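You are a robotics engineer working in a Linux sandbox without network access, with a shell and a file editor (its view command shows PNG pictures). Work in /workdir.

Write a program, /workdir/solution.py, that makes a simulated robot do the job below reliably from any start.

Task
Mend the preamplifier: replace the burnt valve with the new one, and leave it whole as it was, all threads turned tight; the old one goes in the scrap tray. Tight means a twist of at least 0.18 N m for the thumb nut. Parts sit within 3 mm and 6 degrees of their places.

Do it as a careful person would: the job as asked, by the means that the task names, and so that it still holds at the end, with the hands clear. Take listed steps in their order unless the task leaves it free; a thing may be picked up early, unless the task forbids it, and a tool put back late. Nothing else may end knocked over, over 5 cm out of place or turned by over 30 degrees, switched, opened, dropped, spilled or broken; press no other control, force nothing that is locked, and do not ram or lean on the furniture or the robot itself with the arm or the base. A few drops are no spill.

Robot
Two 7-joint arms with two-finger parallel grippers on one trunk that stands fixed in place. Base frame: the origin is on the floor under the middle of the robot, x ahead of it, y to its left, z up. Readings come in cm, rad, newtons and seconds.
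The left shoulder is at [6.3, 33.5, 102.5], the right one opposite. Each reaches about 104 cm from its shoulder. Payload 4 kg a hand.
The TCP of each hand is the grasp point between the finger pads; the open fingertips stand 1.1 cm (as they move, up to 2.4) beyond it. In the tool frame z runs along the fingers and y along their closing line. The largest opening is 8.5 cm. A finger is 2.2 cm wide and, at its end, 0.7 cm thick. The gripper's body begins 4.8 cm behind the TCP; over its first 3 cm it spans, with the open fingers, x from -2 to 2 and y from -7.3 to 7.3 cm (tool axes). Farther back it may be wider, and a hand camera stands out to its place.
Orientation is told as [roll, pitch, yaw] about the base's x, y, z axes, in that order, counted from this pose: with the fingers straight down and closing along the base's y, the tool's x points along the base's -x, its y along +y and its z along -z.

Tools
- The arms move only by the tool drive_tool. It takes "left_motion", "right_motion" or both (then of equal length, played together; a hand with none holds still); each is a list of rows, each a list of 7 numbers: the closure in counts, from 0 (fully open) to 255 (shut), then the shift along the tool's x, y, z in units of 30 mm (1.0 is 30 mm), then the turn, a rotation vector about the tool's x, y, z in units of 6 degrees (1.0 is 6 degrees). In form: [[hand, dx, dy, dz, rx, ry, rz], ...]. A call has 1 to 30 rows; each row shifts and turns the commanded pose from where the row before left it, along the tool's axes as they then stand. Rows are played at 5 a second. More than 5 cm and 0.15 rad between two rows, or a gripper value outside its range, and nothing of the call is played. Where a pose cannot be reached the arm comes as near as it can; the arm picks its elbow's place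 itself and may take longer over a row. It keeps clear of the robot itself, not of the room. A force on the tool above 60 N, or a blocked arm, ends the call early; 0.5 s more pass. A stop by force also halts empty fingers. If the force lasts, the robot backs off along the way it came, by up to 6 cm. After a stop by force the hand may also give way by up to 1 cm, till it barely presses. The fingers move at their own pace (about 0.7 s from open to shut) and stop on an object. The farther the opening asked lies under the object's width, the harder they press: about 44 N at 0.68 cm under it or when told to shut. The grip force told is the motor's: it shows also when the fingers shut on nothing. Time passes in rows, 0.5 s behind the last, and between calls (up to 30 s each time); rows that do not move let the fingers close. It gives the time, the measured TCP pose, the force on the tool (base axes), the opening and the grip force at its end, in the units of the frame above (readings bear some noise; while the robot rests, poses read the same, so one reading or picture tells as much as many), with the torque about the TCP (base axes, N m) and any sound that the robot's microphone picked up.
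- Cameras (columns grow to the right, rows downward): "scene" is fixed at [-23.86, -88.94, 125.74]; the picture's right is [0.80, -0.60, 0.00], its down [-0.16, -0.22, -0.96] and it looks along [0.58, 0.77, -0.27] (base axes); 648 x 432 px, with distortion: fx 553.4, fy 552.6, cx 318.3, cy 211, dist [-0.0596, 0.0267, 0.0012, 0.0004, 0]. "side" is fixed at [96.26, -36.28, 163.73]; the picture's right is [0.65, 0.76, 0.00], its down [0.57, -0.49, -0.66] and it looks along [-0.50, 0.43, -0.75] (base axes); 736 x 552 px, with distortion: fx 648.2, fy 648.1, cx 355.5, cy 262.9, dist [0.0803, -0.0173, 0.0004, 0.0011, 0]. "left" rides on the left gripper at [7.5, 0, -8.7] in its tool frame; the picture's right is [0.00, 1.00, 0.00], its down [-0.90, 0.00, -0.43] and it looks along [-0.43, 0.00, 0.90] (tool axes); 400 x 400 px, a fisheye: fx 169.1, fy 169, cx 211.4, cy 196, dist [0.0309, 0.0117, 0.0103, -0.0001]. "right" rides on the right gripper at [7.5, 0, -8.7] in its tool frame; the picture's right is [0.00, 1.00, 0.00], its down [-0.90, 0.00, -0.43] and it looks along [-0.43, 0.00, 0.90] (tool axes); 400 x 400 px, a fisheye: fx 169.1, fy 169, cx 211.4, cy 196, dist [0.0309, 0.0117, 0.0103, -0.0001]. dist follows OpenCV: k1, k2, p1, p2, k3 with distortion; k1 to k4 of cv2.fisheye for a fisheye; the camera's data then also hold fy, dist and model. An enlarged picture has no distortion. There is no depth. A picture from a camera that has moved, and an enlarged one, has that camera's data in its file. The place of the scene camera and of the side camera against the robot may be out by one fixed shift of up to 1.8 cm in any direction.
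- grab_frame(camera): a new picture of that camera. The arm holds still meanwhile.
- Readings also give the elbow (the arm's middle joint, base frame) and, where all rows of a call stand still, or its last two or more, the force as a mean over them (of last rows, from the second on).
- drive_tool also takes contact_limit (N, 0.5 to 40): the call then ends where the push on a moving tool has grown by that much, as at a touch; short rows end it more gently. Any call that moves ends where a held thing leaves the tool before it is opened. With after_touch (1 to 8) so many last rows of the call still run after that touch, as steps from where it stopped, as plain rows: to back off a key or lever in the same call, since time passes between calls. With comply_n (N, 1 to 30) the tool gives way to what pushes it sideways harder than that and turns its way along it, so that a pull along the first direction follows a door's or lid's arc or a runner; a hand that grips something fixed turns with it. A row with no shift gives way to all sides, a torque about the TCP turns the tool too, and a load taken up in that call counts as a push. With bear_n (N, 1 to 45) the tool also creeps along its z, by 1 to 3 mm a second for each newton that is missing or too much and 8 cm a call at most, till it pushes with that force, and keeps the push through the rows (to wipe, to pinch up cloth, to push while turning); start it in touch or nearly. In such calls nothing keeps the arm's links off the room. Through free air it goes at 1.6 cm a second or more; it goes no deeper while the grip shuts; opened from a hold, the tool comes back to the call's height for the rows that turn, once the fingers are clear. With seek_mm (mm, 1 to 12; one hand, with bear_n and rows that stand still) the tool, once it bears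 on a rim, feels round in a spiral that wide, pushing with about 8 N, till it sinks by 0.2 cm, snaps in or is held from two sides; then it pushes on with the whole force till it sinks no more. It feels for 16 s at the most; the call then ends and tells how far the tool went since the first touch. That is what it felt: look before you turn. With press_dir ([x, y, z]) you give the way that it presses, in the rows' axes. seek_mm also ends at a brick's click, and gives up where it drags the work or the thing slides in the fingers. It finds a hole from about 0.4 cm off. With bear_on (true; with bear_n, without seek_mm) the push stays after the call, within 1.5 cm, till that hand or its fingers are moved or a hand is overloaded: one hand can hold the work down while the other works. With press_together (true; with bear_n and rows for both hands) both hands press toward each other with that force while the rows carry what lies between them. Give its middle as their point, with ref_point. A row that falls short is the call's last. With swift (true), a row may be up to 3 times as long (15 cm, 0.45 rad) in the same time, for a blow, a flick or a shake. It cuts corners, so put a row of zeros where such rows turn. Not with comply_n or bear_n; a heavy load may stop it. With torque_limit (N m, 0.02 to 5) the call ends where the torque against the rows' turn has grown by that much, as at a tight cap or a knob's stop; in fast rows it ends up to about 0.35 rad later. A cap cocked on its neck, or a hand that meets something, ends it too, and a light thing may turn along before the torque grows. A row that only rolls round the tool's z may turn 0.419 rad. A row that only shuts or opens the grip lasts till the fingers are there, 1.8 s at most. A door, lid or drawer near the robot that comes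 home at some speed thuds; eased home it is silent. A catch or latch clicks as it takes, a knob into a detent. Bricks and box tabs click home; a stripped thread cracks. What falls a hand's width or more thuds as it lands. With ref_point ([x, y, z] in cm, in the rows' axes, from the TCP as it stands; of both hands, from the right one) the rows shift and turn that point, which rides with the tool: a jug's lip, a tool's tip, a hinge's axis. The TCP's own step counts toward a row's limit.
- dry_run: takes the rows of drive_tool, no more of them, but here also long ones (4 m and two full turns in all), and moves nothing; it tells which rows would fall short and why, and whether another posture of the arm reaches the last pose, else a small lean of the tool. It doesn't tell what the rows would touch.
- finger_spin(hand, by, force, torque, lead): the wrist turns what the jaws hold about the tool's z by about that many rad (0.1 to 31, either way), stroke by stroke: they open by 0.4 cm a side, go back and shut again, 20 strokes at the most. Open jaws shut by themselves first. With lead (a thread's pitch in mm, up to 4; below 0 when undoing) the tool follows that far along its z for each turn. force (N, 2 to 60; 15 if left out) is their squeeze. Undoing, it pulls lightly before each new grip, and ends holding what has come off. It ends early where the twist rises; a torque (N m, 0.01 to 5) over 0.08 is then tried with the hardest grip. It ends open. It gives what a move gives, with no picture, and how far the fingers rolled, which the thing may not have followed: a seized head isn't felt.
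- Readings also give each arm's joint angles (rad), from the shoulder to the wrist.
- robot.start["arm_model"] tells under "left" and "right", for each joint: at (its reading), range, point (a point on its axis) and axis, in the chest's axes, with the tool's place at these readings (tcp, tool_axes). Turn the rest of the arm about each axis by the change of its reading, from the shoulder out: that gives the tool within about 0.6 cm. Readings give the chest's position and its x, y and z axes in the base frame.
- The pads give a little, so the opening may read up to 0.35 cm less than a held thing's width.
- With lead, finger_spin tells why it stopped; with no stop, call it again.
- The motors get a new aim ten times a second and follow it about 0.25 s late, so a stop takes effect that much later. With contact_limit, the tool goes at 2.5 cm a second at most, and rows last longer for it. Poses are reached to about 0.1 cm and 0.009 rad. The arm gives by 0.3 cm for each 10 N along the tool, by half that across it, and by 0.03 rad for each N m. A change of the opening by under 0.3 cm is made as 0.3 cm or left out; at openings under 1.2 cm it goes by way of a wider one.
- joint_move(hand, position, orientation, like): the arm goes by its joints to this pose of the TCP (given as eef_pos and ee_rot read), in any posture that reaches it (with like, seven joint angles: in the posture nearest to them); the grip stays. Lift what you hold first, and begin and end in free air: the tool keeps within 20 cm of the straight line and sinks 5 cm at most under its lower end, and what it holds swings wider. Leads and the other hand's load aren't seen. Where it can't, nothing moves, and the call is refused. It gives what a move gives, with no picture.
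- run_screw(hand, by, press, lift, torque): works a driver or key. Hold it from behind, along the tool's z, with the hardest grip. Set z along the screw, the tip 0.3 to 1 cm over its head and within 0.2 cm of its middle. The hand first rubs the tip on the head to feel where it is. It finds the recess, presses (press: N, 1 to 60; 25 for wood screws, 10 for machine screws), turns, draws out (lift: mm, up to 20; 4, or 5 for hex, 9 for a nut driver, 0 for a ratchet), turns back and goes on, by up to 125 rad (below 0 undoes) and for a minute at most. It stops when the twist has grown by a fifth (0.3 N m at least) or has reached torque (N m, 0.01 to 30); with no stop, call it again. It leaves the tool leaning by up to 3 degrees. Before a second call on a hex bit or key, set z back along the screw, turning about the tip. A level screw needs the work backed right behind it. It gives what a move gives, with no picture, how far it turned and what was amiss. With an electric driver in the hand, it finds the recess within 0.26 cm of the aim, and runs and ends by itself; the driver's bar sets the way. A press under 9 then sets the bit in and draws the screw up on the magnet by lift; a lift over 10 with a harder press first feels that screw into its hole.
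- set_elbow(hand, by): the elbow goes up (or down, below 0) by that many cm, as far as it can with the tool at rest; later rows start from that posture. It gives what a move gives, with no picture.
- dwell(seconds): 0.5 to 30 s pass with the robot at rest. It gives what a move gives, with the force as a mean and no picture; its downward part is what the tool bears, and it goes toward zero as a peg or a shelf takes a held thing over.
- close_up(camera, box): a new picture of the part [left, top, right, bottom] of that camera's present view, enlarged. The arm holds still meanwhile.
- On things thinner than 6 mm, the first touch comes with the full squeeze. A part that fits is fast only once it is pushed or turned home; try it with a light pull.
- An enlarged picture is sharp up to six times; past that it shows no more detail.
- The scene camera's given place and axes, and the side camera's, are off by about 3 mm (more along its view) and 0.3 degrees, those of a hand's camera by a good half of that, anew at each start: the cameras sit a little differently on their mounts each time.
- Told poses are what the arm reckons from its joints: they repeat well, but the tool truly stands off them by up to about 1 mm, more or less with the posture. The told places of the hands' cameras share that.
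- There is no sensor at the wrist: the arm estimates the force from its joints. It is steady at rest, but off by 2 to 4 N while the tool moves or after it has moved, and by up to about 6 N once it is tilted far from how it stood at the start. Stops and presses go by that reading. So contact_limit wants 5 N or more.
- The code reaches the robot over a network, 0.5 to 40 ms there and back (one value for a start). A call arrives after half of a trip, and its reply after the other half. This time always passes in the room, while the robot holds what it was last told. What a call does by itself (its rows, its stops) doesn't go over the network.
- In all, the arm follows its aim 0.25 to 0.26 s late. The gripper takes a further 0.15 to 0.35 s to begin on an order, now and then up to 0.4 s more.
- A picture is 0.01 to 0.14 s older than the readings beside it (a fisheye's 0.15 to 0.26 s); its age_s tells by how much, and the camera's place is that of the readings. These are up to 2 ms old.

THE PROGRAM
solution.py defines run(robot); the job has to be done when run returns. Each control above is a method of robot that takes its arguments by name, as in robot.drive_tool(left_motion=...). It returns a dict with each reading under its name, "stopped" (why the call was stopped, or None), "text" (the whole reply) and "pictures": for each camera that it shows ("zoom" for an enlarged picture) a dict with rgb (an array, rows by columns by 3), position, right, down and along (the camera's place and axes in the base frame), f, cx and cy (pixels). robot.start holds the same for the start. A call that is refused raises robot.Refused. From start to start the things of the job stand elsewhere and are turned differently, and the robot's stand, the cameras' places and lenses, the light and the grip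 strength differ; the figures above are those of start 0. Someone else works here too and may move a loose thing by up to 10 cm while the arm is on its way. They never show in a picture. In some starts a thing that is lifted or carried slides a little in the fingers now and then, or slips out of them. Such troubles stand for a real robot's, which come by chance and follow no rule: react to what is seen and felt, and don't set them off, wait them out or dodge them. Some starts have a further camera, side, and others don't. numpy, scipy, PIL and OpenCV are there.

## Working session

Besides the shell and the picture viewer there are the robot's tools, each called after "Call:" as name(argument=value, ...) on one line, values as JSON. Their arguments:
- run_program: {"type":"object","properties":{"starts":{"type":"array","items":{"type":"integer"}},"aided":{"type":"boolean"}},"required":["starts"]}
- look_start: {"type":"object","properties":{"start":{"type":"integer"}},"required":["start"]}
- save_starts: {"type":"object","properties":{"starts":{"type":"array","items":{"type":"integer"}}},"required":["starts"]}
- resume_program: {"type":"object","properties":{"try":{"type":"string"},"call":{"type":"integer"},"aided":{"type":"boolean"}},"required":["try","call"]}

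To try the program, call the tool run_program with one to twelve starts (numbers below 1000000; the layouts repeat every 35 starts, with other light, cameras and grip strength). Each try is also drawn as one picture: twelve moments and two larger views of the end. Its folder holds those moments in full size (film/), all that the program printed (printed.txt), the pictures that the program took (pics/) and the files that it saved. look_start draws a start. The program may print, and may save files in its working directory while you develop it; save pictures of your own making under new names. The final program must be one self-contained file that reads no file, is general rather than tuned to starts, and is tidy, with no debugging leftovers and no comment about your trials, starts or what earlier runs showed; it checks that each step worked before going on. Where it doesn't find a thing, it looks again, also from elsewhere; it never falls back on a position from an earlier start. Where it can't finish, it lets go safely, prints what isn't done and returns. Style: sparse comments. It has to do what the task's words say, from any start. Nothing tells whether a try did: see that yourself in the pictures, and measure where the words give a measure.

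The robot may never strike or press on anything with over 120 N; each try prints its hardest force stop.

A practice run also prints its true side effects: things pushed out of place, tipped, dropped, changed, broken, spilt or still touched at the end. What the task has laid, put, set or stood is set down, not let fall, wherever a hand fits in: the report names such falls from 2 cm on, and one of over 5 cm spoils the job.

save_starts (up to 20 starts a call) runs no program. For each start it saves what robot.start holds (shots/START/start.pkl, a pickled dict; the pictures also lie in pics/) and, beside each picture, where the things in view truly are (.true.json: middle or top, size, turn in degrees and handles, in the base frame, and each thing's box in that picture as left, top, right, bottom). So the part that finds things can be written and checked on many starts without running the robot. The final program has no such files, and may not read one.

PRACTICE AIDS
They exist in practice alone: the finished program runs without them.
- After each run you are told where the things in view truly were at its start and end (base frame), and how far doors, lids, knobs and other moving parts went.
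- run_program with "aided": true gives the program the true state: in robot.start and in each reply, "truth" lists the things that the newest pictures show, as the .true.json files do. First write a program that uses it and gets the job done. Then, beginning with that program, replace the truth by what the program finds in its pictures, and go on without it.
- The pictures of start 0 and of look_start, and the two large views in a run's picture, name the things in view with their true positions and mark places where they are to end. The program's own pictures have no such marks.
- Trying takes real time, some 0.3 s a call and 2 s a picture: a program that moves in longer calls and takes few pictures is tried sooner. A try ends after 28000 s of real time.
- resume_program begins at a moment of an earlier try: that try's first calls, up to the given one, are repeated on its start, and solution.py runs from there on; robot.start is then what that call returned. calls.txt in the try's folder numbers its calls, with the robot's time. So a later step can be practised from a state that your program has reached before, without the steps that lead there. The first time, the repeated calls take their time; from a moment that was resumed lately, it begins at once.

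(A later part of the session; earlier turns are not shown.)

```bash
cd /workdir && cat src/50_bench.py
```

```text
class Part:
    """A loose part. `rise` is the TCP's height over its top in the grip, `home` its place in the amplifier,
    `spots` are places for it on the mat, and `tilts` the angles at which it can come to rest."""
    tipped = staticmethod(pitched)

    def __init__(self, name, outline, size, rise=0.0, home=None, spots=(), tilts=(0,)):
        self.name, self.outline, self.size, self.rise = name, outline, size, rise
        self.home, self.spots, self.tilts = home, spots, tilts
        self.round, self.thin = size[0] == size[1], size[2] < 2
        self.corners = block((-size[0] / 2, size[0] / 2), (-size[1] / 2, size[1] / 2), (-size[2], 0))
        self.seated, self.pose, self.in_hand = home is not None, None, None
        self.cramped, self.failed_grips = False, []

    @property
    def lying(self):
        return self.pose[2, 2] < 0.9

    @property
    def girth(self):
        return self.size[1]

    @property
    def opening(self):
        return min(self.girth + (0.9 if self.cramped else 1.8 if self.girth < 5 else 3), FULL_OPENING)

    def resting(self, point, heading, tilt=0.0):
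        T = yawed(heading) @ self.tipped(tilt)
        corners = apply(T, self.corners)
        return pose(point - (*corners.mean(0)[:2], corners[:, 2].min())) @ T

    def clamped(self, in_hand):
        """How the part sits in the hand once the pads have squared and centred it."""
        if not self.round:
            face = in_hand[:3, abs(in_hand[1, :3]).argmax()]
            in_hand = pose(R=turn(np.cross(face, (0, np.sign(face[1]), 0)))) @ in_hand
        return shift(y=-apply(in_hand, (0, 0, -self.size[2] / 2))[1]) @ in_hand

    def sightings(self, view, T, reach, spin, count=4):
        """Where a picture shows the part near T and at T's height: poses, shares and lines of sight."""
        frame = level(T)
        outline, span = moved(self.outline, inv(frame) @ T), np.array([reach, reach, 0, 0, 0, spin])
        for found, share in matches(view, outline, frame, span, span + (0, 0, 0.4, 0, 0, 0), count):
            ray = (found[:3, 3] - view.eye) / (found[2, 3] - view.eye[2])
            yield shift(*ray * (T - found)[2, 3]) @ found @ inv(frame) @ T, share, ray


class Nut(Part):
    def __init__(self, side, x, spots):
        super().__init__(f'{side} nut', nut_outline, (2.6, 2.6, 1.6), 0.7, shift(x, 0, NUT_TOP), spots,
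                         (0, 0.75, np.pi / 2, np.pi))
        self.corners = np.vstack([block((-r, r), (-r, r), [z]) for r, z in ((1.25, 0), (1.25, -1.1), (0.68, -1.6))])

    @staticmethod
    def freed(view, T, reach):
        """A fit that may also tilt the nut."""
        slack = np.array([0.5, 0.5, 0.8, 0.2, 0.2, 0.2])
        found, share = refine([view], moved(nut_outline, pose(R=T[:3, :3])), pose(T[:3, 3]), slack, reach, np.zeros(6))
        return found @ pose(R=T[:3, :3]), share

    def pose_at(self, view, spot):
        """How a nut lies at a spot, if there is one: at one of its tilts, or else caught on something."""
        def support(fit):
            return fit[1] * np.sqrt(len(nut_outline(apply(inv(fit[0]), view.eye))))

        def summit(T):
            return 0.8 * (T[2, 2] - 1) * UP

        def brassy(T):
            rgb, _ = view.colours(plane(pose(apply(T, -0.55 * UP)), *[np.linspace(-0.8, 0.8, 15)] * 2))
            return np.percentile((rgb[..., 1] + 20) / (rgb[..., 2] + 20), 75) > 1.28

        fits = [next(self.sightings(view, self.resting(spot, 0, tilt), 2.0, np.pi * (0 < tilt < np.pi), 8))[:2]
                for tilt in self.tilts]
        T, share = max(fits, key=support)
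        if share > 0.82:
            return T
        attitudes = [yawed(heading) @ pitched(tilt) for tilt in np.linspace(0, np.pi, 8)
                     for heading in np.linspace(0, 2 * np.pi, int(1 + 12 * np.sin(tilt)), endpoint=False)]
        for T, _ in strongest(fits, 2):
            fits += [self.freed(view, pose(apply(T, summit(T))) @ R @ pose(-summit(R)), 12.0) for R in attitudes]
        fits = [self.freed(view, T, 6.0) for T, _ in strongest(fits, 12)]
        return max((fit for fit in fits if fit[1] > 0.8 and brassy(fit[0])), key=support, default=[None])[0]


class Bar(Part):
    """The clamp bar counts as lying when it stands on its long edge. Let go at one of its tilts, it falls flat."""
    tipped = staticmethod(rolled)

    def __init__(self):
        super().__init__('clamp bar', bar_outline, (19, 3.4, 0.8), 1.35, shift(z=BAR_TOP),
                         ((-24, 5.8), (-24, 7.6), (-24, 9.2), (-24, -5)), (np.pi / 2 - 0.4, np.pi / 2 + 0.4))

    @property
    def lying(self):
        return self.pose[2, 1] > abs(self.pose[2, 2])

    @property
    def girth(self):
        return self.size[2 if self.lying else 1]

    def fit(self, views, guesses):
        """The bar's pose in several pictures, and its share, from guesses at its axis.

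        Lying flat or on edge is likelier than any other roll."""
        def best(axis, rolls, shifts, loose):
            slack = np.array([2, 1, 1, loose, 0.1, 0.1])
            return max((refine(views, bar_outline, axis @ rolled(roll) @ shift(x, 0, 0.4), slack, 6.0, np.zeros(6))
                        for roll in np.radians(rolls) for x in shifts), key=lambda fit: fit[1])

        found = []
        rough = [best(axis, (0, 45, 90, 135), shifts, 0.3) for axis, shifts in guesses]
        for T, _ in strongest(rough, 5):
            x, y, z = T[:3, 0]
            axis = pose(apply(T, -0.4 * UP)) @ yawed(np.arctan2(y, x)) @ pitched(-np.arcsin(z))
            for rolls, loose, doubt in (((0, 90), 0.01, 0), (range(20, 180, 20), 0.15, 0.02)):
                T, share = best(axis, rolls, [0], loose)
                found.append((self.likeliest(T), share - doubt))
        return strongest(found, 1)[0]

    def likeliest(self, T):
        """Of the four poses that look like T, the one that faces up and runs the way the bar did."""
        alike = [T @ shift(z=-0.4) @ flip @ shift(z=0.4) for flip in (np.eye(4), rolled(np.pi), pitched(np.pi), yawed(np.pi))]
        return max(alike, key=lambda T: T[2, 1] + T[2, 2] + T[:3, 0] @ self.pose[:3, 0])


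class Bench:
    """What stands where, and the looking that keeps this up to date."""

    def __init__(self, robot):
        readings = dict(robot.start)
        self.arms = [Arm(robot, readings, side) for side in ('left', 'right')]
        self.arm = self.amp = self.board = self.burnt = self.missing = None
        self.turns, self.searched = itertools.cycle((-1.0, 1.0, 0.0)), []
        left, right = ((-19.5, 1.2), (-28.5, 1.2)), ((17, -4.5), (25, 7.5), (31, 7.5))
        self.nuts = [Nut('left', -STUD_X, left + right), Nut('right', STUD_X, right + left)]
        self.cage = Part('cage', cage_outline, (21, 5.6, 8.95), -0.35, shift(z=CAGE_TOP), ((-24, -4.8), (-24, 7)))
        self.bar = Bar()
        *self.valves, self.new = [Part('valve', valve_outline, (2.8, 2.8, 7.8), -1.6, home, tilts=(0, np.pi / 2))
                                  for home in [shift(x, 0, VALVE_TOP) for x in SOCKET_X] + [None]]
        self.new.name = 'new valve'
        self.tray = Part('tray', tray_outline, (11.5, 8.5, 3.0))
        self.parts = [*self.nuts, self.cage, self.bar, *self.valves, self.new, self.tray]

    def place_amplifier(self, T):
        self.amp = T
        for part in self.parts:
            if part.seated:
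                part.pose = T @ part.home

    def stud(self, nut):
        return self.amp @ shift(nut.home[0, 3], 0, STUD_TOP)

    def amplifier_outline(self):
        boxes = [((-10.3, 5, 4), (-2.2, 9.4, 9.2)), ((1.6, 5.5, 4), (4.4, 8.3, 9)), ((6.1, 5.5, 4), (8.9, 8.3, 9)),
                 ((-8.8, -1.5, 4), (8.8, 1.5, VALVE_TOP))]
        pieces = [moved(nut_outline, nut.home) if nut.seated else moved(stud_outline, inv(self.amp) @ self.stud(nut))
                  for nut in self.nuts]
        for cover in [part for part in (self.cage, self.bar) if part.seated][:1]:
            pieces.append(moved(cover.outline, cover.home))
            boxes.append(apply(cover.home, cover.corners)[[0, -1]] + ((-0.2,), (0.2,)))
        return joined(behind(chassis_outline, boxes), *pieces)

    def obstacles(self, but, behind=0):
        """Upright boxes, each as the pose of its top and its half sizes; beside the board, room is left for others."""
        boxes = [(self.amp @ shift(x, y, z), half) for x, y, z, *half in (
            (0, 2.5, DECK_TOP, 12, 7.5), (5.25, -5.6, 3, 3.2, 0.7), (-6.25, 7.2, 9.3, 4.1, 2.2), (5.25, 6.9, 9, 3.7, 1.5),
            (-STUD_X, 0, STUD_TOP, 0.6, 0.6), (STUD_X, 0, STUD_TOP, 0.6, 0.6))]
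        boxes += [(self.board @ shift(x, y, z), half) for x, y, z, *half in (
            (17.5, 6.4, 1.4, 2, 2), (0, 33.5 + behind, 7, 80, 20), (-59, 12, 30, 20, 20))]
        boxes += [(self.tray.pose @ shift(s * x, s * y), half)
                  for x, y, *half in ((5.6, 0, 0.15, 4.25), (0, 4.1, 5.75, 0.15)) for s in (-1, 1)]
        for part in self.parts:
            if part not in (but, self.tray):
                corners = apply(inv(level(part.pose)) @ part.pose, part.corners)
                low, high = corners.min(0), corners.max(0)
                boxes.append((level(part.pose) @ shift(*(low + high)[:2] / 2, high[2]), (high - low)[:2] / 2))
        return np.array([inv(T) for T, _ in boxes]), np.array([(*half, 0) for _, half in boxes])

    @staticmethod
    def beyond(points, obstacles):
        """How far each point lies outside each box, along the box's axes."""
        frames, halves = obstacles
        local = points.reshape(-1, 3) @ frames[:, :3, :3].transpose(0, 2, 1) + frames[:, None, :3, 3]
        local[..., :2] = abs(local[..., :2])
        return local - halves[:, None]

    def clearance(self, points, obstacles):
        return self.beyond(points, obstacles).max(2).min()

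    def floor(self, points):
        """Height of the board, or of the table beside it, under the points."""
        outside = abs(apply(inv(self.board @ shift(y=BOARD_Y)), points)[..., :2]) > (34, 10)
        return self.amp[2, 3] - 0.9 * outside.any(-1)

    def grounded(self, points, obstacles):
        """The points, moved up or down onto whatever is there."""
        beyond = self.beyond(points * (1, 1, 0), obstacles)
        tops = np.where(beyond[..., :2].max(2) < 0, -beyond[..., 2], self.floor(points).ravel()).max(0)
        return points * (1, 1, 0) + tops.reshape(*points.shape[:-1], 1) * UP

    def raised(self, T, part=None, grip=None):
        """T, lifted till the hand and its load pass over everything on the board."""
        points = hand_points(3.0)
        part = part or (self.arm and self.arm.load)
        if part:
            points = np.vstack([points, apply(part.in_hand if grip is None else inv(grip), part.corners)])
        return lifted(T, max(0, self.amp[2, 3] + NUT_TOP + 1.6 - apply(T, points)[:, 2].min()))

    def rise(self):
        self.arm.go(self.raised(self.arm.pose))

    def overhead(self, T):
        return self.arm.within_reach(lifted(T, self.amp[2, 3] + 37 - T[2, 3]))

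    @staticmethod
    def rest_pose(arm):
        place = arm.shoulder + (44, 6 * np.sign(arm.shoulder[1]), 13)
        return pose(place) @ hand(-np.sign(arm.shoulder[1]))

    def retire(self):
        if self.arm:
            self.rise()
            self.arm.go(self.overhead(self.arm.pose))
            self.arm.swing(self.rest_pose(self.arm))
            self.arm = None

    def travel(self, arm, T):
        """Take a hand to T by way of the free air over the board."""
        if arm is not self.arm:
            self.retire()
            self.arm = arm
            arm.go(self.overhead(T))
        if np.hypot(*(T - arm.pose)[:2, 3]) > 1.5 or gap(T, arm.pose)[1] > 0.12:
            self.rise()
            arm.go(self.raised(T))
        (arm.go if self.raised(T)[2, 3] < T[2, 3] + 0.5 else arm.ease)(T)

    def nearest_arm(self, point):
        return min(self.arms, key=lambda arm: (not arm.calibrated, np.linalg.norm(point - arm.shoulder)))

    @staticmethod
    def viewpoint(arm, point, height, turned=0.0, lean=0.0):
        return arm.within_reach(pose(point + UP * height) @ hand(arm.outward(point) + turned, lean))

    def camera_over(self, arm, T, point):
        """Take a hand, turned like T, to where its camera is over a point, but not past the board's left end."""
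        T = self.raised(T)
        T = shift(*(point - (T @ arm.mount)[:3, 3])[:2]) @ T
        T = shift(*self.amp[:3, 0] * max(0, -30 - (inv(self.amp) @ T)[0, 3])) @ T
        self.travel(arm, arm.within_reach(T, 72))

    def find_amplifier(self):
        """Find the board in whole pictures, then the amplifier from near by."""
        views = [arm.look() for arm in self.arms] + [self.arms[0].look('scene')]
        for arm in self.arms:
            arm.swing(self.rest_pose(arm))
        self.arm = None
        for guess in board_guesses(views):
            self.place_amplifier(guess)
            arm = self.nearest_arm(guess[:3, 3])
            self.travel(arm, self.viewpoint(arm, guess[:3, 3], 29, np.sign(-arm.shoulder[1])))
            if self.fit_amplifier((3, 3, 2, 0, 0, 0.1)):
                return
        raise Trouble('the amplifier was not found')

    def fit_amplifier(self, span):
        outline = self.amplifier_outline()
        T, share = matches(self.arm.close_up(outline, self.amp, span[0]), outline, self.amp, span)[0]
        if share > 0.55:
            self.place_amplifier(T)
        return share > 0.55

    def sight_amplifier(self):
        if not (self.fit_amplifier((1, 1, 0.01, 0, 0, 0.03)) or self.fit_amplifier((11, 11, 0.01, 0, 0, 0.5))):
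            raise Trouble('the amplifier is not in sight')

    def calibrate(self, arm):
        """Work out how the hand's camera sits on its mount, from the nuts as seen from several sides."""
        seen = []
        for turned, lean, height in ((-2.1, 0, 22), (-0.7, 0.35, 22), (0, 0, 27), (0.7, -0.35, 22), (2.1, 0, 22)):
            self.travel(arm, self.viewpoint(arm, self.amp[:3, 3], height, turned, lean))
            for k, nut in enumerate(self.nuts):
                view = arm.close_up(nut_outline, nut.pose)
                T, share, _ = next(nut.sightings(view, nut.pose, 0.9, 0))
                if share > 0.5:
                    seen.append((view.picture, k, view.project(T[:3, 3])))

        def misses(x):
            places = x[6:].reshape(2, 3)
            angles = [(View(picture, x[:6]).project(places[k]) - pixel) / picture['f'] for picture, k, pixel in seen]
            way = places[1] - places[0]
            return np.r_[np.ravel(angles) / 0.0015, x[:3] / 0.15, x[3:6] / 0.0025,
                         (np.linalg.norm(way) - 2 * STUD_X) / 0.02, way[2] / 0.02]

        guess = np.concatenate([np.zeros(6)] + [nut.pose[:3, 3] for nut in self.nuts])
        fit = least_squares(misses, guess, loss='soft_l1', x_scale='jac')
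        left, right = fit.x[6:].reshape(2, 3)
        if len(seen) < 6 or np.median(abs(fit.fun)) > 1.5:
            raise Trouble('the nuts were not seen well')
        arm.error, arm.calibrated = fit.x[:6], True
        self.place_amplifier(pose((left + right) / 2 - NUT_TOP * UP) @ yawed(np.arctan2(*(right - left)[1::-1])))

    def survey(self):
        if not (self.arm and self.fit_amplifier((3, 3, 2, 0, 0, 0.1))):
            self.find_amplifier()
        middle = self.amp[:3, 3]
        for arm in sorted(self.arms, key=lambda arm: arm is not self.arm):
            if not arm.calibrated and np.hypot(*(middle - arm.shoulder)[:2]) < 84:
                self.calibrate(arm)
        self.board = self.amp
        self.new.pose, self.tray.pose = self.board @ shift(17.5, 6.4, 7.9), self.board @ shift(27.2, -1.6, 3.0)

    def sight(self, part, reach=1.0, need=0.55):
        """Look for a part near its last place; gives the line of sight if it is there."""
        view = self.arm.close_up(part.outline, part.pose, reach + 0.3)
        spin = 0 if part.round and abs(part.pose[2, 2]) > 0.9 else reach / (2 if part.thin and part.round else 10)
        T, share, ray = next(part.sightings(view, part.pose, reach, spin))
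        if share > need:
            part.pose = T
            return ray
        return None

    def locate(self, arm, part, grip):
        """Look at a part from straight above and on the hand's way to it; tells whether it is near its last place."""
        before, sights = part.pose, []
        tool = before @ grip
        self.camera_over(arm, tool if tool[2, 2] < -0.9 else self.viewpoint(arm, before[:3, 3], 5), before[:3, 3])
        arm.jaws(part.opening)
        while (ray := self.sight(part)) is not None:
            if gap(before, part.pose)[0] > 0.9:
                return False
            sights.append((part.pose[:3, 3], ray))
            if len(sights) == 2:
                (first, steep), (second, slant) = sights
                climb = (first - second) @ (slant - steep) / (np.sum((slant - steep) ** 2) + 0.01)
                part.pose = shift(*climb * slant[:2], climb * (abs(climb) > 0.2)) @ part.pose
                return abs(climb) < 0.7
            self.travel(arm, lifted(part.pose @ grip, max(3.4 - part.rise, 2.5)))
        self.hunt(part)
        return False

    def spots_near(self, nut, middle):
        """Places round a point where something of a nut's size stands out, the likeliest first."""
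        x = apply(inv(self.board), middle)[0]
        points = plane(self.board, x + np.arange(-20, 20, 0.25), np.arange(-16, 16, 0.25))
        points = self.grounded(points, self.obstacles(nut))
        rgb, visible = self.arm.look().colours(points + UP)
        score = spottiness(rgb, 9) * visible / (1 + (np.linalg.norm((points - middle)[..., :2], axis=2) / 10) ** 2)
        for other in {*self.nuts, self.new} - {nut}:
            score *= np.linalg.norm((points - other.pose[:3, 3])[..., :2], axis=2) > 2
        peaks = (score == maximum_filter(score, 15)) & (score > 0.05)
        return points[peaks][np.argsort(-score[peaks])]

    def nut_sightings(self, nut, middle):
        """Poses of a nut near a point, from close looks at whatever stands out there."""
        fresh = [spot for spot in self.spots_near(nut, middle) if all(np.hypot(*(spot - old)[:2]) > 1.5 for old in self.searched)]
        for spot in fresh[:3]:
            self.searched.append(spot)
            self.camera_over(self.arm, self.viewpoint(self.arm, spot, 5), spot)
            T = nut.pose_at(self.arm.close_up(nut_outline, nut.resting(spot, 0), 2.0), spot)
            if T is not None:
                yield T

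    def bar_sightings(self, bar, middle):
        """Poses of the bar near a point, however it lies, from pictures taken on three sides of that point."""
        arm, views = self.arm, []
        for angle in yaw_of(arm.pose) + np.radians((0, 120, 240)):
            self.camera_over(arm, self.viewpoint(arm, middle * (1, 1, 0), self.amp[2, 3] + 25), middle + 11 * yawed(angle)[:3, 0])
            views.append(arm.look())
        xs = apply(inv(self.board), middle)[0] + np.arange(-20, 20, 0.6)
        points = np.vstack([plane(self.board, xs, np.arange(-14, 26, 0.6), z) for z in np.arange(-0.6, 16, 0.6)])
        guesses = [(axis, (-3, -1.5, 0, 1.5, 3)) for axis in orange_lines(views, points, bar.size[0])]
        for view, tilt in itertools.product(views, (0, np.pi / 2)):
            T = bar.resting(middle * (1, 1, 0) + self.amp[2, 3] * UP, yaw_of(self.board), tilt)
            guesses += [(level(T @ shift(z=-0.4)), [0]) for T, _, _ in bar.sightings(view, T, 13, np.pi / 2, 6)]
        T, share = bar.fit(views, guesses)
        if share > 0.6:
            aside = 6 * T[2, 1] * np.sign(T[:2, 2] @ (arm.shoulder - T[:3, 3])[:2])
            self.camera_over(arm, self.viewpoint(arm, T[:3, 3], 12), T[:3, 3] + aside * T[:3, 2])
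            T, share, _ = next(bar.sightings(arm.close_up(bar_outline, T), T, 1.0, 0.1))
            if share > 0.78:
                yield T

    def wide_sightings(self, part, middle):
        """Poses at which a part's outline fits round a point, the best first."""
        view = self.arm.close_up(part.outline, shift(*middle[:2], self.amp[2, 3] + part.size[2]), 13)
        tops, found = [0.0], []
        if np.hypot(*(middle - self.amp[:3, 3])[:2]) < 18 and part is not self.tray:
            tops += [DECK_TOP, VALVE_TOP]
        for top, tilt in itertools.product(tops, part.tilts):
            T = part.resting(middle * (1, 1, 0) + UP * (self.amp[2, 3] + top), yaw_of(part.pose), tilt)
            for spin in (np.pi * (tilt > 0),) if part.round else (0.2, np.pi / 2):
                found += part.sightings(view, T, 13, spin, 8)
        return [T for T, share, _ in strongest(found, 8) if share > 0.5]

    def hunt(self, part):
        """Search for a part round its last place, from several sides, and then all along the board."""
        last, obstacles, self.searched = part.pose, self.obstacles(part), []
        if part.seated:
            self.camera_over(self.arm, self.viewpoint(self.arm, self.amp[:3, 3], 20), self.amp[:3, 3])
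            self.sight_amplifier()
            if self.sight(part) is not None:
                return
        sightings = {Nut: self.nut_sightings, Bar: self.bar_sightings, Part: self.wide_sightings}[type(part)]
        spots = [last[:3, 3]] * 2 + [apply(self.board, (x, -2, 0)) for x in (-28, -14, 0, 14, 28, 44)]
        for spot, turned in zip(spots, self.turns):
            arm = self.arm if self.arm.load else self.nearest_arm(spot)
            self.camera_over(arm, self.viewpoint(arm, spot * (1, 1, 0), self.amp[2, 3] + 20, turned), spot)
            for T in sightings(part, spot):
                part.pose = T
                taken = part.round and self.clearance(apply(T, part.corners.mean(0)), obstacles) < -0.4
                if not taken and self.sight(part, need=0.65) is not None:
                    part.seated = False
                    return
            part.pose = last
        raise Trouble(f'the {part.name} was not found')

    def sight_load(self):
        """Measure how the load sits in the fingers, which may have let it slide."""
        arm, part = self.arm, self.arm.load
        outline = moved(part.outline, part.in_hand)
        view = arm.close_up(outline, arm.pose, 0.8, of_load=True)
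        T, share = matches(view, outline, arm.pose, (1, 0.15, 1, 0, 0.2, 0), (0.08, 0.12, 0.4, 0.004, 0.08, 0.004))[0]
        if share > 0.45:
            part.in_hand = inv(arm.pose) @ T @ part.in_hand

    def sight_target(self, outline, T):
        """The exact place of a stud or a socket."""
        view = self.arm.close_up(outline, T, 0.5)
        found, share = matches(view, outline, T, (0.2, 0.2, 0, 0, 0, 0), (0.15, 0.15, 0.01, 0, 0, 0))[0]
        return found if share > 0.5 else T

    def find_burnt_valve(self):
        """The burnt valve's top is milky; a sound one's is a mirror and full of contrast."""
        arm = self.nearest_arm(self.amp[:3, 3])
        for turned in (1.0, -1.0, 0.0):
            self.travel(arm, self.viewpoint(arm, self.amp[:3, 3], 21, turned * np.sign(-arm.shoulder[1])))
            self.sight_amplifier()
            view = arm.close_up(lambda eye: rectangle(12, 3, VALVE_TOP), self.amp)
            contrasts = []
            for valve in self.valves:
                disc = plane(valve.pose, *[np.linspace(-0.7, 0.7, 25)] * 2, -1.2)
                low, high = np.percentile(view.colours(disc)[0].sum(-1) + 10, (15, 85))
                contrasts.append(np.log(high / low))
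            first, second, _ = np.argsort(contrasts)
            if contrasts[first] < 0.65 * contrasts[second]:
                self.burnt = self.valves[first]
                self.burnt.name, self.burnt.outline, self.new.home = 'burnt valve', burnt_outline, self.burnt.home
                return
        raise Trouble('no valve looks burnt')

    def sight_tray(self, T):
        self.camera_over(self.arm, T, self.tray.pose[:3, 3])
        if self.sight(self.tray, 2.0) is None:
            self.hunt(self.tray)

    def tray_is_filled(self):
        self.sight_tray(self.viewpoint(self.arm, self.tray.pose[:3, 3], 15))
        view = self.arm.close_up(tray_outline, self.tray.pose)
        rgb, visible = view.colours(plane(self.tray.pose, np.linspace(-4.5, 4.5, 40), np.linspace(-3, 3, 30), -1.5))
        return redness(rgb)[visible].mean() < 0.85
```

```bash
cd /workdir && cat src/60_job.py
```

```text
class Job(Bench):
    def nut_grips(self, nut, T):
        """Grips on the head of a nut at T, however it lies, with the fingertips down to the ground."""
        axis, head = T[:3, 2], apply(T, (0, 0, -0.55))
        height = head[2] - apply(T, nut.corners)[:, 2].min()
        ways = [(0, height), (0, 0.4), (0.4, 0.6), (-0.4, 0.6), (0.7, 0.15), (-0.7, 0.15), (0.87, 0.15)]
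        for angle, (lean, depth) in itertools.product(HEADINGS, ways[:1] if nut.seated else ways):
            aside = lean and max(1.1 * abs(np.sin(lean)) + depth * np.cos(lean) + 0.12 - height, 0) / np.sin(lean)
            tool = hand(0, lean) @ shift(aside, 0, depth - finger_length(2.5))
            frame = pose(head) @ yawed(angle + (yaw_of(self.amp) if abs(axis[2]) > 0.9 else np.arctan2(axis[1], axis[0])))
            doubt = abs(lean) or 0.3 * (depth < height)
            if axis[2] > 0.9:
                yield frame @ shift(z=0.55), shift(z=-0.55) @ tool, 15 * doubt
            elif axis[2] > -0.9:
                yield T, inv(T) @ frame @ tool, doubt + 15 * (abs(np.sin(angle)) > 0.1)
            else:
                for flip in (pitched(np.pi), pitched(np.pi) @ yawed(np.pi)):
                    yield frame @ flip @ shift(z=0.55), inv(flip @ shift(z=0.55)) @ tool, doubt

    def can_be_raised(self, nut, T, obstacles):
        """Whether a hand can take a nut that lies at T, leaning the way that is needed to turn it further up."""
        return any(self.cost(arm, nut, start, grip, obstacles) < np.inf
                   for start, grip, extra in self.nut_grips(nut, T) for arm in self.arms
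                   if arm.calibrated and extra < 2 and np.arccos(-grip[2, 2]) < 0.78 * np.arccos(T[2, 2]))

    def grips(self, part):
        """Ways to hold a part: its pose, the tool's pose in its frame, and a cost."""
        if part in self.nuts:
            yield from self.nut_grips(part, part.pose)
        elif part is self.bar:
            top = shift(0, 0.9, -0.4) @ rolled(-np.pi / 2) if part.lying else np.eye(4)
            offsets, rolls = (0, 3, -3, 6.5, -6.5, 8.5, -8.5), (0, 0.1, -0.1, 0.3, -0.3, 0.45, -0.45)
            for x, roll, lean, angle in itertools.product(offsets, rolls, LEANS, (0, np.pi)):
                rise = part.rise + 1.1 * abs(np.sin(lean)) - 2.3 * (1 - np.cos(lean))
                grip = top @ rolled(roll) @ shift(x, 0, rise) @ hand(angle, lean)
                yield part.pose, grip, 15 * abs(lean) + 30 * abs(roll) + 2 * abs(x)
        elif part.lying:
            for angle, lean in itertools.product((0, np.pi), (0, 0.4, -0.4, 0.7, -0.7, 0.85, -0.85)):
                tool = pose(apply(part.pose, (0, 0, -2.6)) + 1.1 * UP) @ hand(yaw_of(part.pose) + angle, lean)
                yield part.pose, inv(part.pose) @ tool, abs(lean)
        elif part.round:
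            for lean, angle in itertools.product(LEANS, HEADINGS):
                yield pose(part.pose[:3, 3]) @ yawed(yaw_of(self.amp) + angle), shift(z=part.rise) @ hand(0, lean), 15 * abs(lean)
        else:
            for lean, angle in itertools.product(LEANS, (0, np.pi)):
                yield part.pose, shift(z=part.rise) @ hand(angle, lean), 15 * abs(lean)

    def cost(self, arm, part, T, grip, obstacles):
        tool = T @ grip
        strain = arm.strain(tool)
        if strain == np.inf:
            return strain
        points = apply(lifted(tool, 0.3 * part.thin * (1 + part.cramped)), hand_points(part.opening))
        hand_height, part_height = ((p[:, 2] - self.floor(p)).min() for p in (points, apply(T, part.corners)))
        room = self.clearance(points, obstacles)
        if room < 0.1 or hand_height < min(part_height, 0):
            return np.inf
        return strain + arm.strain(self.raised(tool, part, grip)) + 3 * max(1.2 - room, 0)

    def best_place(self, arm, part, start, grip, places):
        obstacles = self.obstacles(part)
        best = np.inf, None
        for T, cost in sorted(places(start), key=lambda place: place[1]):
            if cost < best[0]:
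                best = min(best, (cost + self.cost(arm, part, T, grip, obstacles), T), key=lambda option: option[0])
        return best

    def best_grip(self, part, places, obstacles):
        options, best = [], (np.inf,)
        for start, grip, extra in self.grips(part):
            extra += 12 * sum(all(np.less(gap(start @ grip, T), (2, 0.45))) for T in part.failed_grips)
            options += [(extra + (arm is not self.arm) + self.cost(arm, part, start, grip, obstacles), arm, start, grip)
                        for arm in self.arms if arm.calibrated]
        for cost, arm, start, grip in sorted(options, key=lambda option: option[0]):
            if cost < best[0]:
                cost += self.best_place(arm, part, start, inv(part.clamped(inv(grip))), places)[0]
                best = min(best, (cost, arm, start, grip), key=lambda option: option[0])
        return best[1:]

    def plan(self, part, places):
        """The arm and the grip that serve best both where the part is and where it is to go.

        If there is no room, the fingers open less, and at last they may feel their way in behind the board."""
        for part.cramped, behind in ((False, 0), (True, 0), (True, 3), (True, 7), (True, 20)):
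            if best := self.best_grip(part, places, self.obstacles(part, behind)):
                return best
        self.missing = part
        raise Trouble(f'no hand can get at the {part.name}')

    def parking(self, part):
        """Free places on the mat. A thin part that cannot be righted at one go is laid down there part of the way."""
        obstacles, found = self.obstacles(part), []
        tilts = part.tilts if part.thin and part.lying else (0,)
        for rank, spot in enumerate(part.spots):
            T = self.board @ shift(*spot)
            if self.clearance(plane(T, *(np.linspace(-s / 2, s / 2, 15) for s in part.size[:2])), obstacles) > 0.5:
                for angle, tilt in itertools.product(HEADINGS if part.round else (0,), tilts):
                    place = part.resting(T[:3, 3], yaw_of(T) + angle, tilt)
                    dead_end = part.round and tilt > 0 and not self.can_be_raised(part, place, obstacles)
                    found.append((place, 2 * rank + 30 * tilt * part.round + 20 * dead_end))
        return lambda start: found

    def homing(self, part):
        def places(start):
            home = self.amp @ part.home
            if part in self.nuts:
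                return [(home @ yawed(angle), 0) for angle in HEADINGS]
            if part.round:
                return [(pose(home[:3, 3]) @ yawed(yaw_of(start) + angle), 6 * (angle > 0)) for angle in HEADINGS]
            return [(home, 0)]
        return places

    def scrapping(self, start):
        """Poses of a valve that lies on the tray's floor, or leans far over with its pins on it."""
        floor = self.tray.pose @ shift(z=-2.6)
        return [(floor @ yawed(angle) @ shift(x, 0, z) @ pitched(-lean) @ shift(z=7.8),
                 20 * max(0.87 - lean, 0) + 2 * abs(np.sin(angle)))
                for x, z, lean in ((3.9, 1.5, np.pi / 2), (3.3, 0.6, 0.87), (3.3, 0.55, 0.75), (3.3, 0.45, 0.6), (3.3, 0.35, 0.45))
                for angle in np.add.outer((0, np.pi), (0, 0.3, -0.3, 0.6, -0.6)).flat]

    def reach_for(self, part, places, lift=0.0):
        """Put open fingers round a part, looking at it on the way and feeling for the ground beside a thin one."""
        for _ in range(5):
            arm, part.pose, grip = self.plan(part, places)
            if self.locate(arm, part, grip):
                T = lifted(part.pose @ grip, lift)
                arm.go(at_height(T, arm.pose))
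                part.failed_grips += [T] * (not part.seated)
                if part.thin and not part.seated:
                    arm.ease(lifted(T, 0.7))
                    if arm.feel(lifted(T, -0.5)):
                        T = lifted(at_height(T, arm.pose), 0.3)
                    arm.go(T)
                else:
                    arm.ease(T)
                arm.settle(T)
                return arm
        raise Trouble(f'the {part.name} is not where it was')

    @staticmethod
    def grasp(arm, part):
        arm.jaws(0)
        if not (1.0 if part.round and part.lying else part.girth - 0.45) < arm.width < part.girth + 0.3:
            raise Trouble(f'the fingers missed the {part.name}')
        part.in_hand = part.clamped(inv(arm.pose) @ part.pose)
        arm.load, part.seated, part.failed_grips = part, False, []

    def take(self, part, places):
        if not (self.arm and self.arm.load):
            self.grasp(self.reach_for(part, places), part)
            self.arm.go(lifted(self.arm.pose, 3.0), step=0.4)
        self.rise()

    def bring(self, part, places):
        """Carry the load over the best of its places, and give that place."""
        arm = self.arm
        cost, goal = self.best_place(arm, part, arm.pose @ part.in_hand, inv(part.in_hand), places)
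        if cost == np.inf:
            raise Trouble(f'there is no place for the {part.name}')
        self.travel(arm, self.raised(goal @ inv(part.in_hand)))
        self.sight_load()
        return goal

    def height_over(self, goal):
        return (self.arm.pose @ self.arm.load.in_hand - goal)[2, 3]

    def hover(self, goal, height):
        """Hold the load exactly that high over its goal."""
        arm = self.arm
        self.travel(arm, lifted(goal @ inv(arm.load.in_hand), height))
        self.sight_load()
        T = lifted(goal @ inv(arm.load.in_hand), height)
        arm.go(T)
        arm.settle(T)

    def touch_down(self, goal, leeway):
        """Lower the load till it bears; tells whether it came within `leeway` of its goal."""
        for _ in range(2):
            self.arm.feel(lifted(self.arm.pose, -0.7 - self.height_over(goal)))
            if self.height_over(goal) > leeway:
                self.sight_load()
            if self.height_over(goal) <= leeway:
                return True
        return False

    def let_go(self):
        arm, part = self.arm, self.arm.load
        part.pose, arm.load = arm.pose @ part.in_hand, None
        arm.jaws(part.opening)

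    def set_down(self, part, places):
        goal, turned_over = self.bring(part, places), part.lying
        self.hover(goal, 1.5)
        if not self.touch_down(goal, 0.5):
            part.spots = part.spots[1:] + part.spots[:1]
            raise Trouble(f'something lies under the {part.name}')
        self.let_go()
        part.pose = goal
        if part is self.bar and part.lying:
            self.arm.jaws(6.5)
        self.rise()
        if turned_over or self.sight(part) is None:
            self.hunt(part)

    def insert(self, part, goal, entry, leeway):
        """Lower the load into its place from `entry` above it, and feel for the hole if it meets a rim."""
        for _ in range(2):
            self.hover(goal, entry)
            if self.touch_down(goal, leeway):
                return
            self.arm.press(8, seek_mm=4)
            if self.touch_down(goal, leeway):
                return
            self.arm.go(lifted(self.arm.pose, entry - self.height_over(goal)))
        raise Trouble(f'the {part.name} does not go into its place')

    def look_past_load(self, goal, aside):
        """Look at the amplifier with the load held beside its place."""
        self.camera_over(self.arm, goal @ inv(self.arm.load.in_hand), goal[:3, 3] + aside)
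        self.sight_amplifier()

    def sits_well(self, part):
        part.seated, part.pose = True, self.amp @ part.home
        arm, part.pose, grip = self.plan(part, self.homing(part))
        found = self.locate(arm, part, grip)
        x, y, z = (part.pose - self.amp @ part.home)[:3, 3]
        return found and max(np.hypot(x, y), z) < 0.35

    def undone(self, nut):
        """How far a nut has come up its thread."""
        return nut.pose[2, 3] - self.amp[2, 3] - NUT_TOP

    def spin(self, nut, way, **options):
        """One bout of strokes on a nut that is on its stud; gives why it stopped and how far the fingers rolled."""
        if way > 0:
            arm = self.reach_for(nut, self.homing(nut), 0.4)
        else:
            arm = self.reach_for(nut, self.parking(nut), max(0.4 - self.undone(nut), 0))
        if not nut.seated:
            raise Trouble(f'the {nut.name} is off its stud')
        reply = arm.call('finger_spin', hand=arm.side, by=31 * way, lead=way * 10 * PITCH, **options)
        height, angle = self.undone(nut), reply.get('fingers rolled', 0)
        nut.pose = lifted(nut.pose, np.clip(height - PITCH * angle / (2 * np.pi), 0, THREAD) - height)
        return reply['stopped'] or '', angle

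    def unscrew(self, nut):
        """Undo a nut till a light pull takes it off. Once it is loose, a rising twist hints at the thread's end."""
        stopped = ''
        for _ in range(10):
            loose = self.undone(nut) > 0.05 and not stopped
            stopped, _ = self.spin(nut, -1, force=25, **({'torque': 0.07} if loose else {}))
            if stopped or self.undone(nut) > THREAD - 0.1:
                on_stud, nut.pose = nut.pose, lifted(nut.pose, 0.45 * ('come off' in stopped))
                self.grasp(self.arm, nut)
                if not self.arm.feel(lifted(self.arm.pose, 1.2), 0.1, 8.0):
                    return
                self.arm.load, nut.seated, nut.pose = None, True, on_stud
            self.arm.jaws(nut.opening)
        raise Trouble(f'the {nut.name} does not come off')

    def put_aside(self, part):
        if part in self.nuts and part.seated:
            self.unscrew(part)
        for _ in range(6):
            self.take(part, self.parking(part))
            self.set_down(part, self.parking(part))
            if not part.lying:
                return
        raise Trouble(f'the {part.name} does not stand upright')

    def scrap_valve(self):
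        valve = self.burnt
        if valve.seated or self.arm.load or not self.tray_is_filled():
            self.take(valve, self.scrapping)
            arm = self.arm
            self.sight_tray(arm.pose)
            goal, tray = self.bring(valve, self.scrapping), self.tray.pose
            self.hover(goal, 3.5)
            if self.sight(self.tray, need=0.35) is None or gap(tray, self.tray.pose)[0] > 0.6:
                raise Trouble('the tray is not where it was')
            if not self.touch_down(goal, 0.8):
                raise Trouble('the burnt valve does not reach the floor of the tray')
            self.let_go()
            arm.go(arm.pose @ shift(z=-4), step=1.0)
            valve.pose = self.tray.pose @ shift(3.9, 0, -1.1) @ pitched(np.pi / 2)
            if not self.tray_is_filled():
                raise Trouble('the burnt valve is not in the tray')

    def plug_valve(self):
        valve, places = self.new, self.homing(self.new)
        self.take(valve, places)
        arm = self.arm
        goal = self.bring(valve, places)
        self.look_past_load(goal, 1.5 * goal[:3, 0])
        socket = self.sight_target(socket_outline, self.amp @ valve.home @ shift(z=SOCKET_TOP - VALVE_TOP))
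        goal = pose(socket[:3, 3] + UP * (VALVE_TOP - SOCKET_TOP), goal[:3, :3])
        self.insert(valve, goal, 2.0, 0.75)
        if 'snap' not in str(arm.press(28).get('heard')) and not arm.feel(lifted(arm.pose, 1.5), limit=8.0):
            raise Trouble('the new valve is not fast in its socket')
        self.let_go()
        if not self.sits_well(valve):
            raise Trouble('the new valve does not sit in its socket')

    def refit(self, part):
        if part.lying or self.arm.load:
            self.put_aside(part)
        places = self.homing(part)
        self.take(part, places)
        self.look_past_load(self.amp @ part.home, (7 if part is self.bar else -9) * self.amp[:3, 1])
        left, right = (self.sight_target(stud_outline, self.stud(nut))[:3, 3] for nut in self.nuts)
        self.place_amplifier(shift(*(left + right)[:2] / 2, self.amp[2, 3]) @ yawed(np.arctan2(*(right - left)[1::-1])))
        self.insert(part, self.bring(part, places), STUD_TOP - part.home[2, 3] + 1.4, 0.4)
        self.let_go()
        if not self.sits_well(part):
            raise Trouble(f'the {part.name} does not sit in its place')

    def start_nut(self, nut):
        if nut.lying or self.arm.load:
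            self.put_aside(nut)
        places = self.homing(nut)
        self.take(nut, places)
        goal = self.bring(nut, places)
        self.look_past_load(goal, 1.5 * goal[:3, 0])
        stud = self.sight_target(stud_outline, self.stud(nut))
        goal = pose(stud[:3, 3] + UP * (NUT_TOP + THREAD - STUD_TOP), goal[:3, :3])
        self.insert(nut, goal, 1.6, 0.4)
        self.let_go()
        nut.seated, nut.pose = True, goal

    def fasten(self, nut):
        """Screw a nut down till bout after bout ends at the torque, and it is seen to sit on the cage."""
        if not nut.seated:
            self.start_nut(nut)
        stops = 0
        for _ in range(12):
            stopped, angle = self.spin(nut, 1, force=20, torque=TIGHT)
            stops = stops + 1 if 'twist' in stopped or 'too hard' in stopped else 0
            self.arm.jaws(nut.opening)
            if stops >= (2 if angle < 1 else 3) and self.sits_well(nut):
                return
        self.unscrew(nut)
        raise Trouble(f'the {nut.name} does not screw down')

    def recover(self):
        """Take stock after a trouble: open empty fingers, rise, and find a load that fell."""
        arm = self.arm
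        if not arm:
            return
        arm.call('dwell', seconds=1.0)
        if arm.lost_load:
            part = self.missing = arm.load
            self.let_go()
            spot, home = self.grounded(part.pose[:3, 3], self.obstacles(part)), self.amp @ part.home
            part.seated = np.hypot(*(spot - home[:3, 3])[:2]) < 1.5
            part.pose = home if part.seated else part.resting(spot, yaw_of(part.pose))
        elif not arm.load:
            arm.jaws(min(max(arm.width + 1, 4.6), FULL_OPENING))
        self.rise()
        if self.missing and not (self.missing is self.burnt and self.tray_is_filled()):
            self.hunt(self.missing)
        self.missing = None

    def persist(self, step, *arguments):
        for attempt in range(8):
            try:
                if attempt:
                    self.recover()
                step(*arguments)
                return True
            except Trouble as trouble:
                print(f'Trouble: {trouble}.')
        return False

    def stand_down(self):
        """Put down what is still held, on the mat, and take the hands away."""
        self.missing = None
        if self.arm and self.arm.load:
            arm, part = self.arm, self.arm.load
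            start = arm.pose @ part.in_hand
            spot = self.board @ shift(*(part.spots[0] if part.spots else (17.5, 6.4)), part.size[2])
            self.travel(arm, self.raised(pose(spot[:3, 3], start[:3, :3]) @ inv(part.in_hand)))
            self.touch_down(spot, 0.5)
            self.let_go()
        self.retire()

    def steps(self):
        yield 'find the amplifier', self.survey
        for part in (*self.nuts, self.cage, self.bar):
            yield f'take off the {part.name}', self.put_aside, part
        yield 'find the burnt valve', self.find_burnt_valve
        yield 'put the burnt valve in the tray', self.scrap_valve
        yield 'plug in the new valve', self.plug_valve
        for part in (self.bar, self.cage):
            yield f'put back the {part.name}', self.refit, part
        for nut in self.nuts:
            yield f'screw on the {nut.name}', self.fasten, nut


def run(robot):
    job = Job(robot)
    steps = list(job.steps())
    while steps and job.persist(*steps[0][1:]):
        print(f'Done: {steps.pop(0)[0]}.')
    if steps:
        print('Not done:', '; '.join(step[0] for step in steps))
    if not job.persist(job.stand_down):
        print('Not done: take the hands away.')
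```

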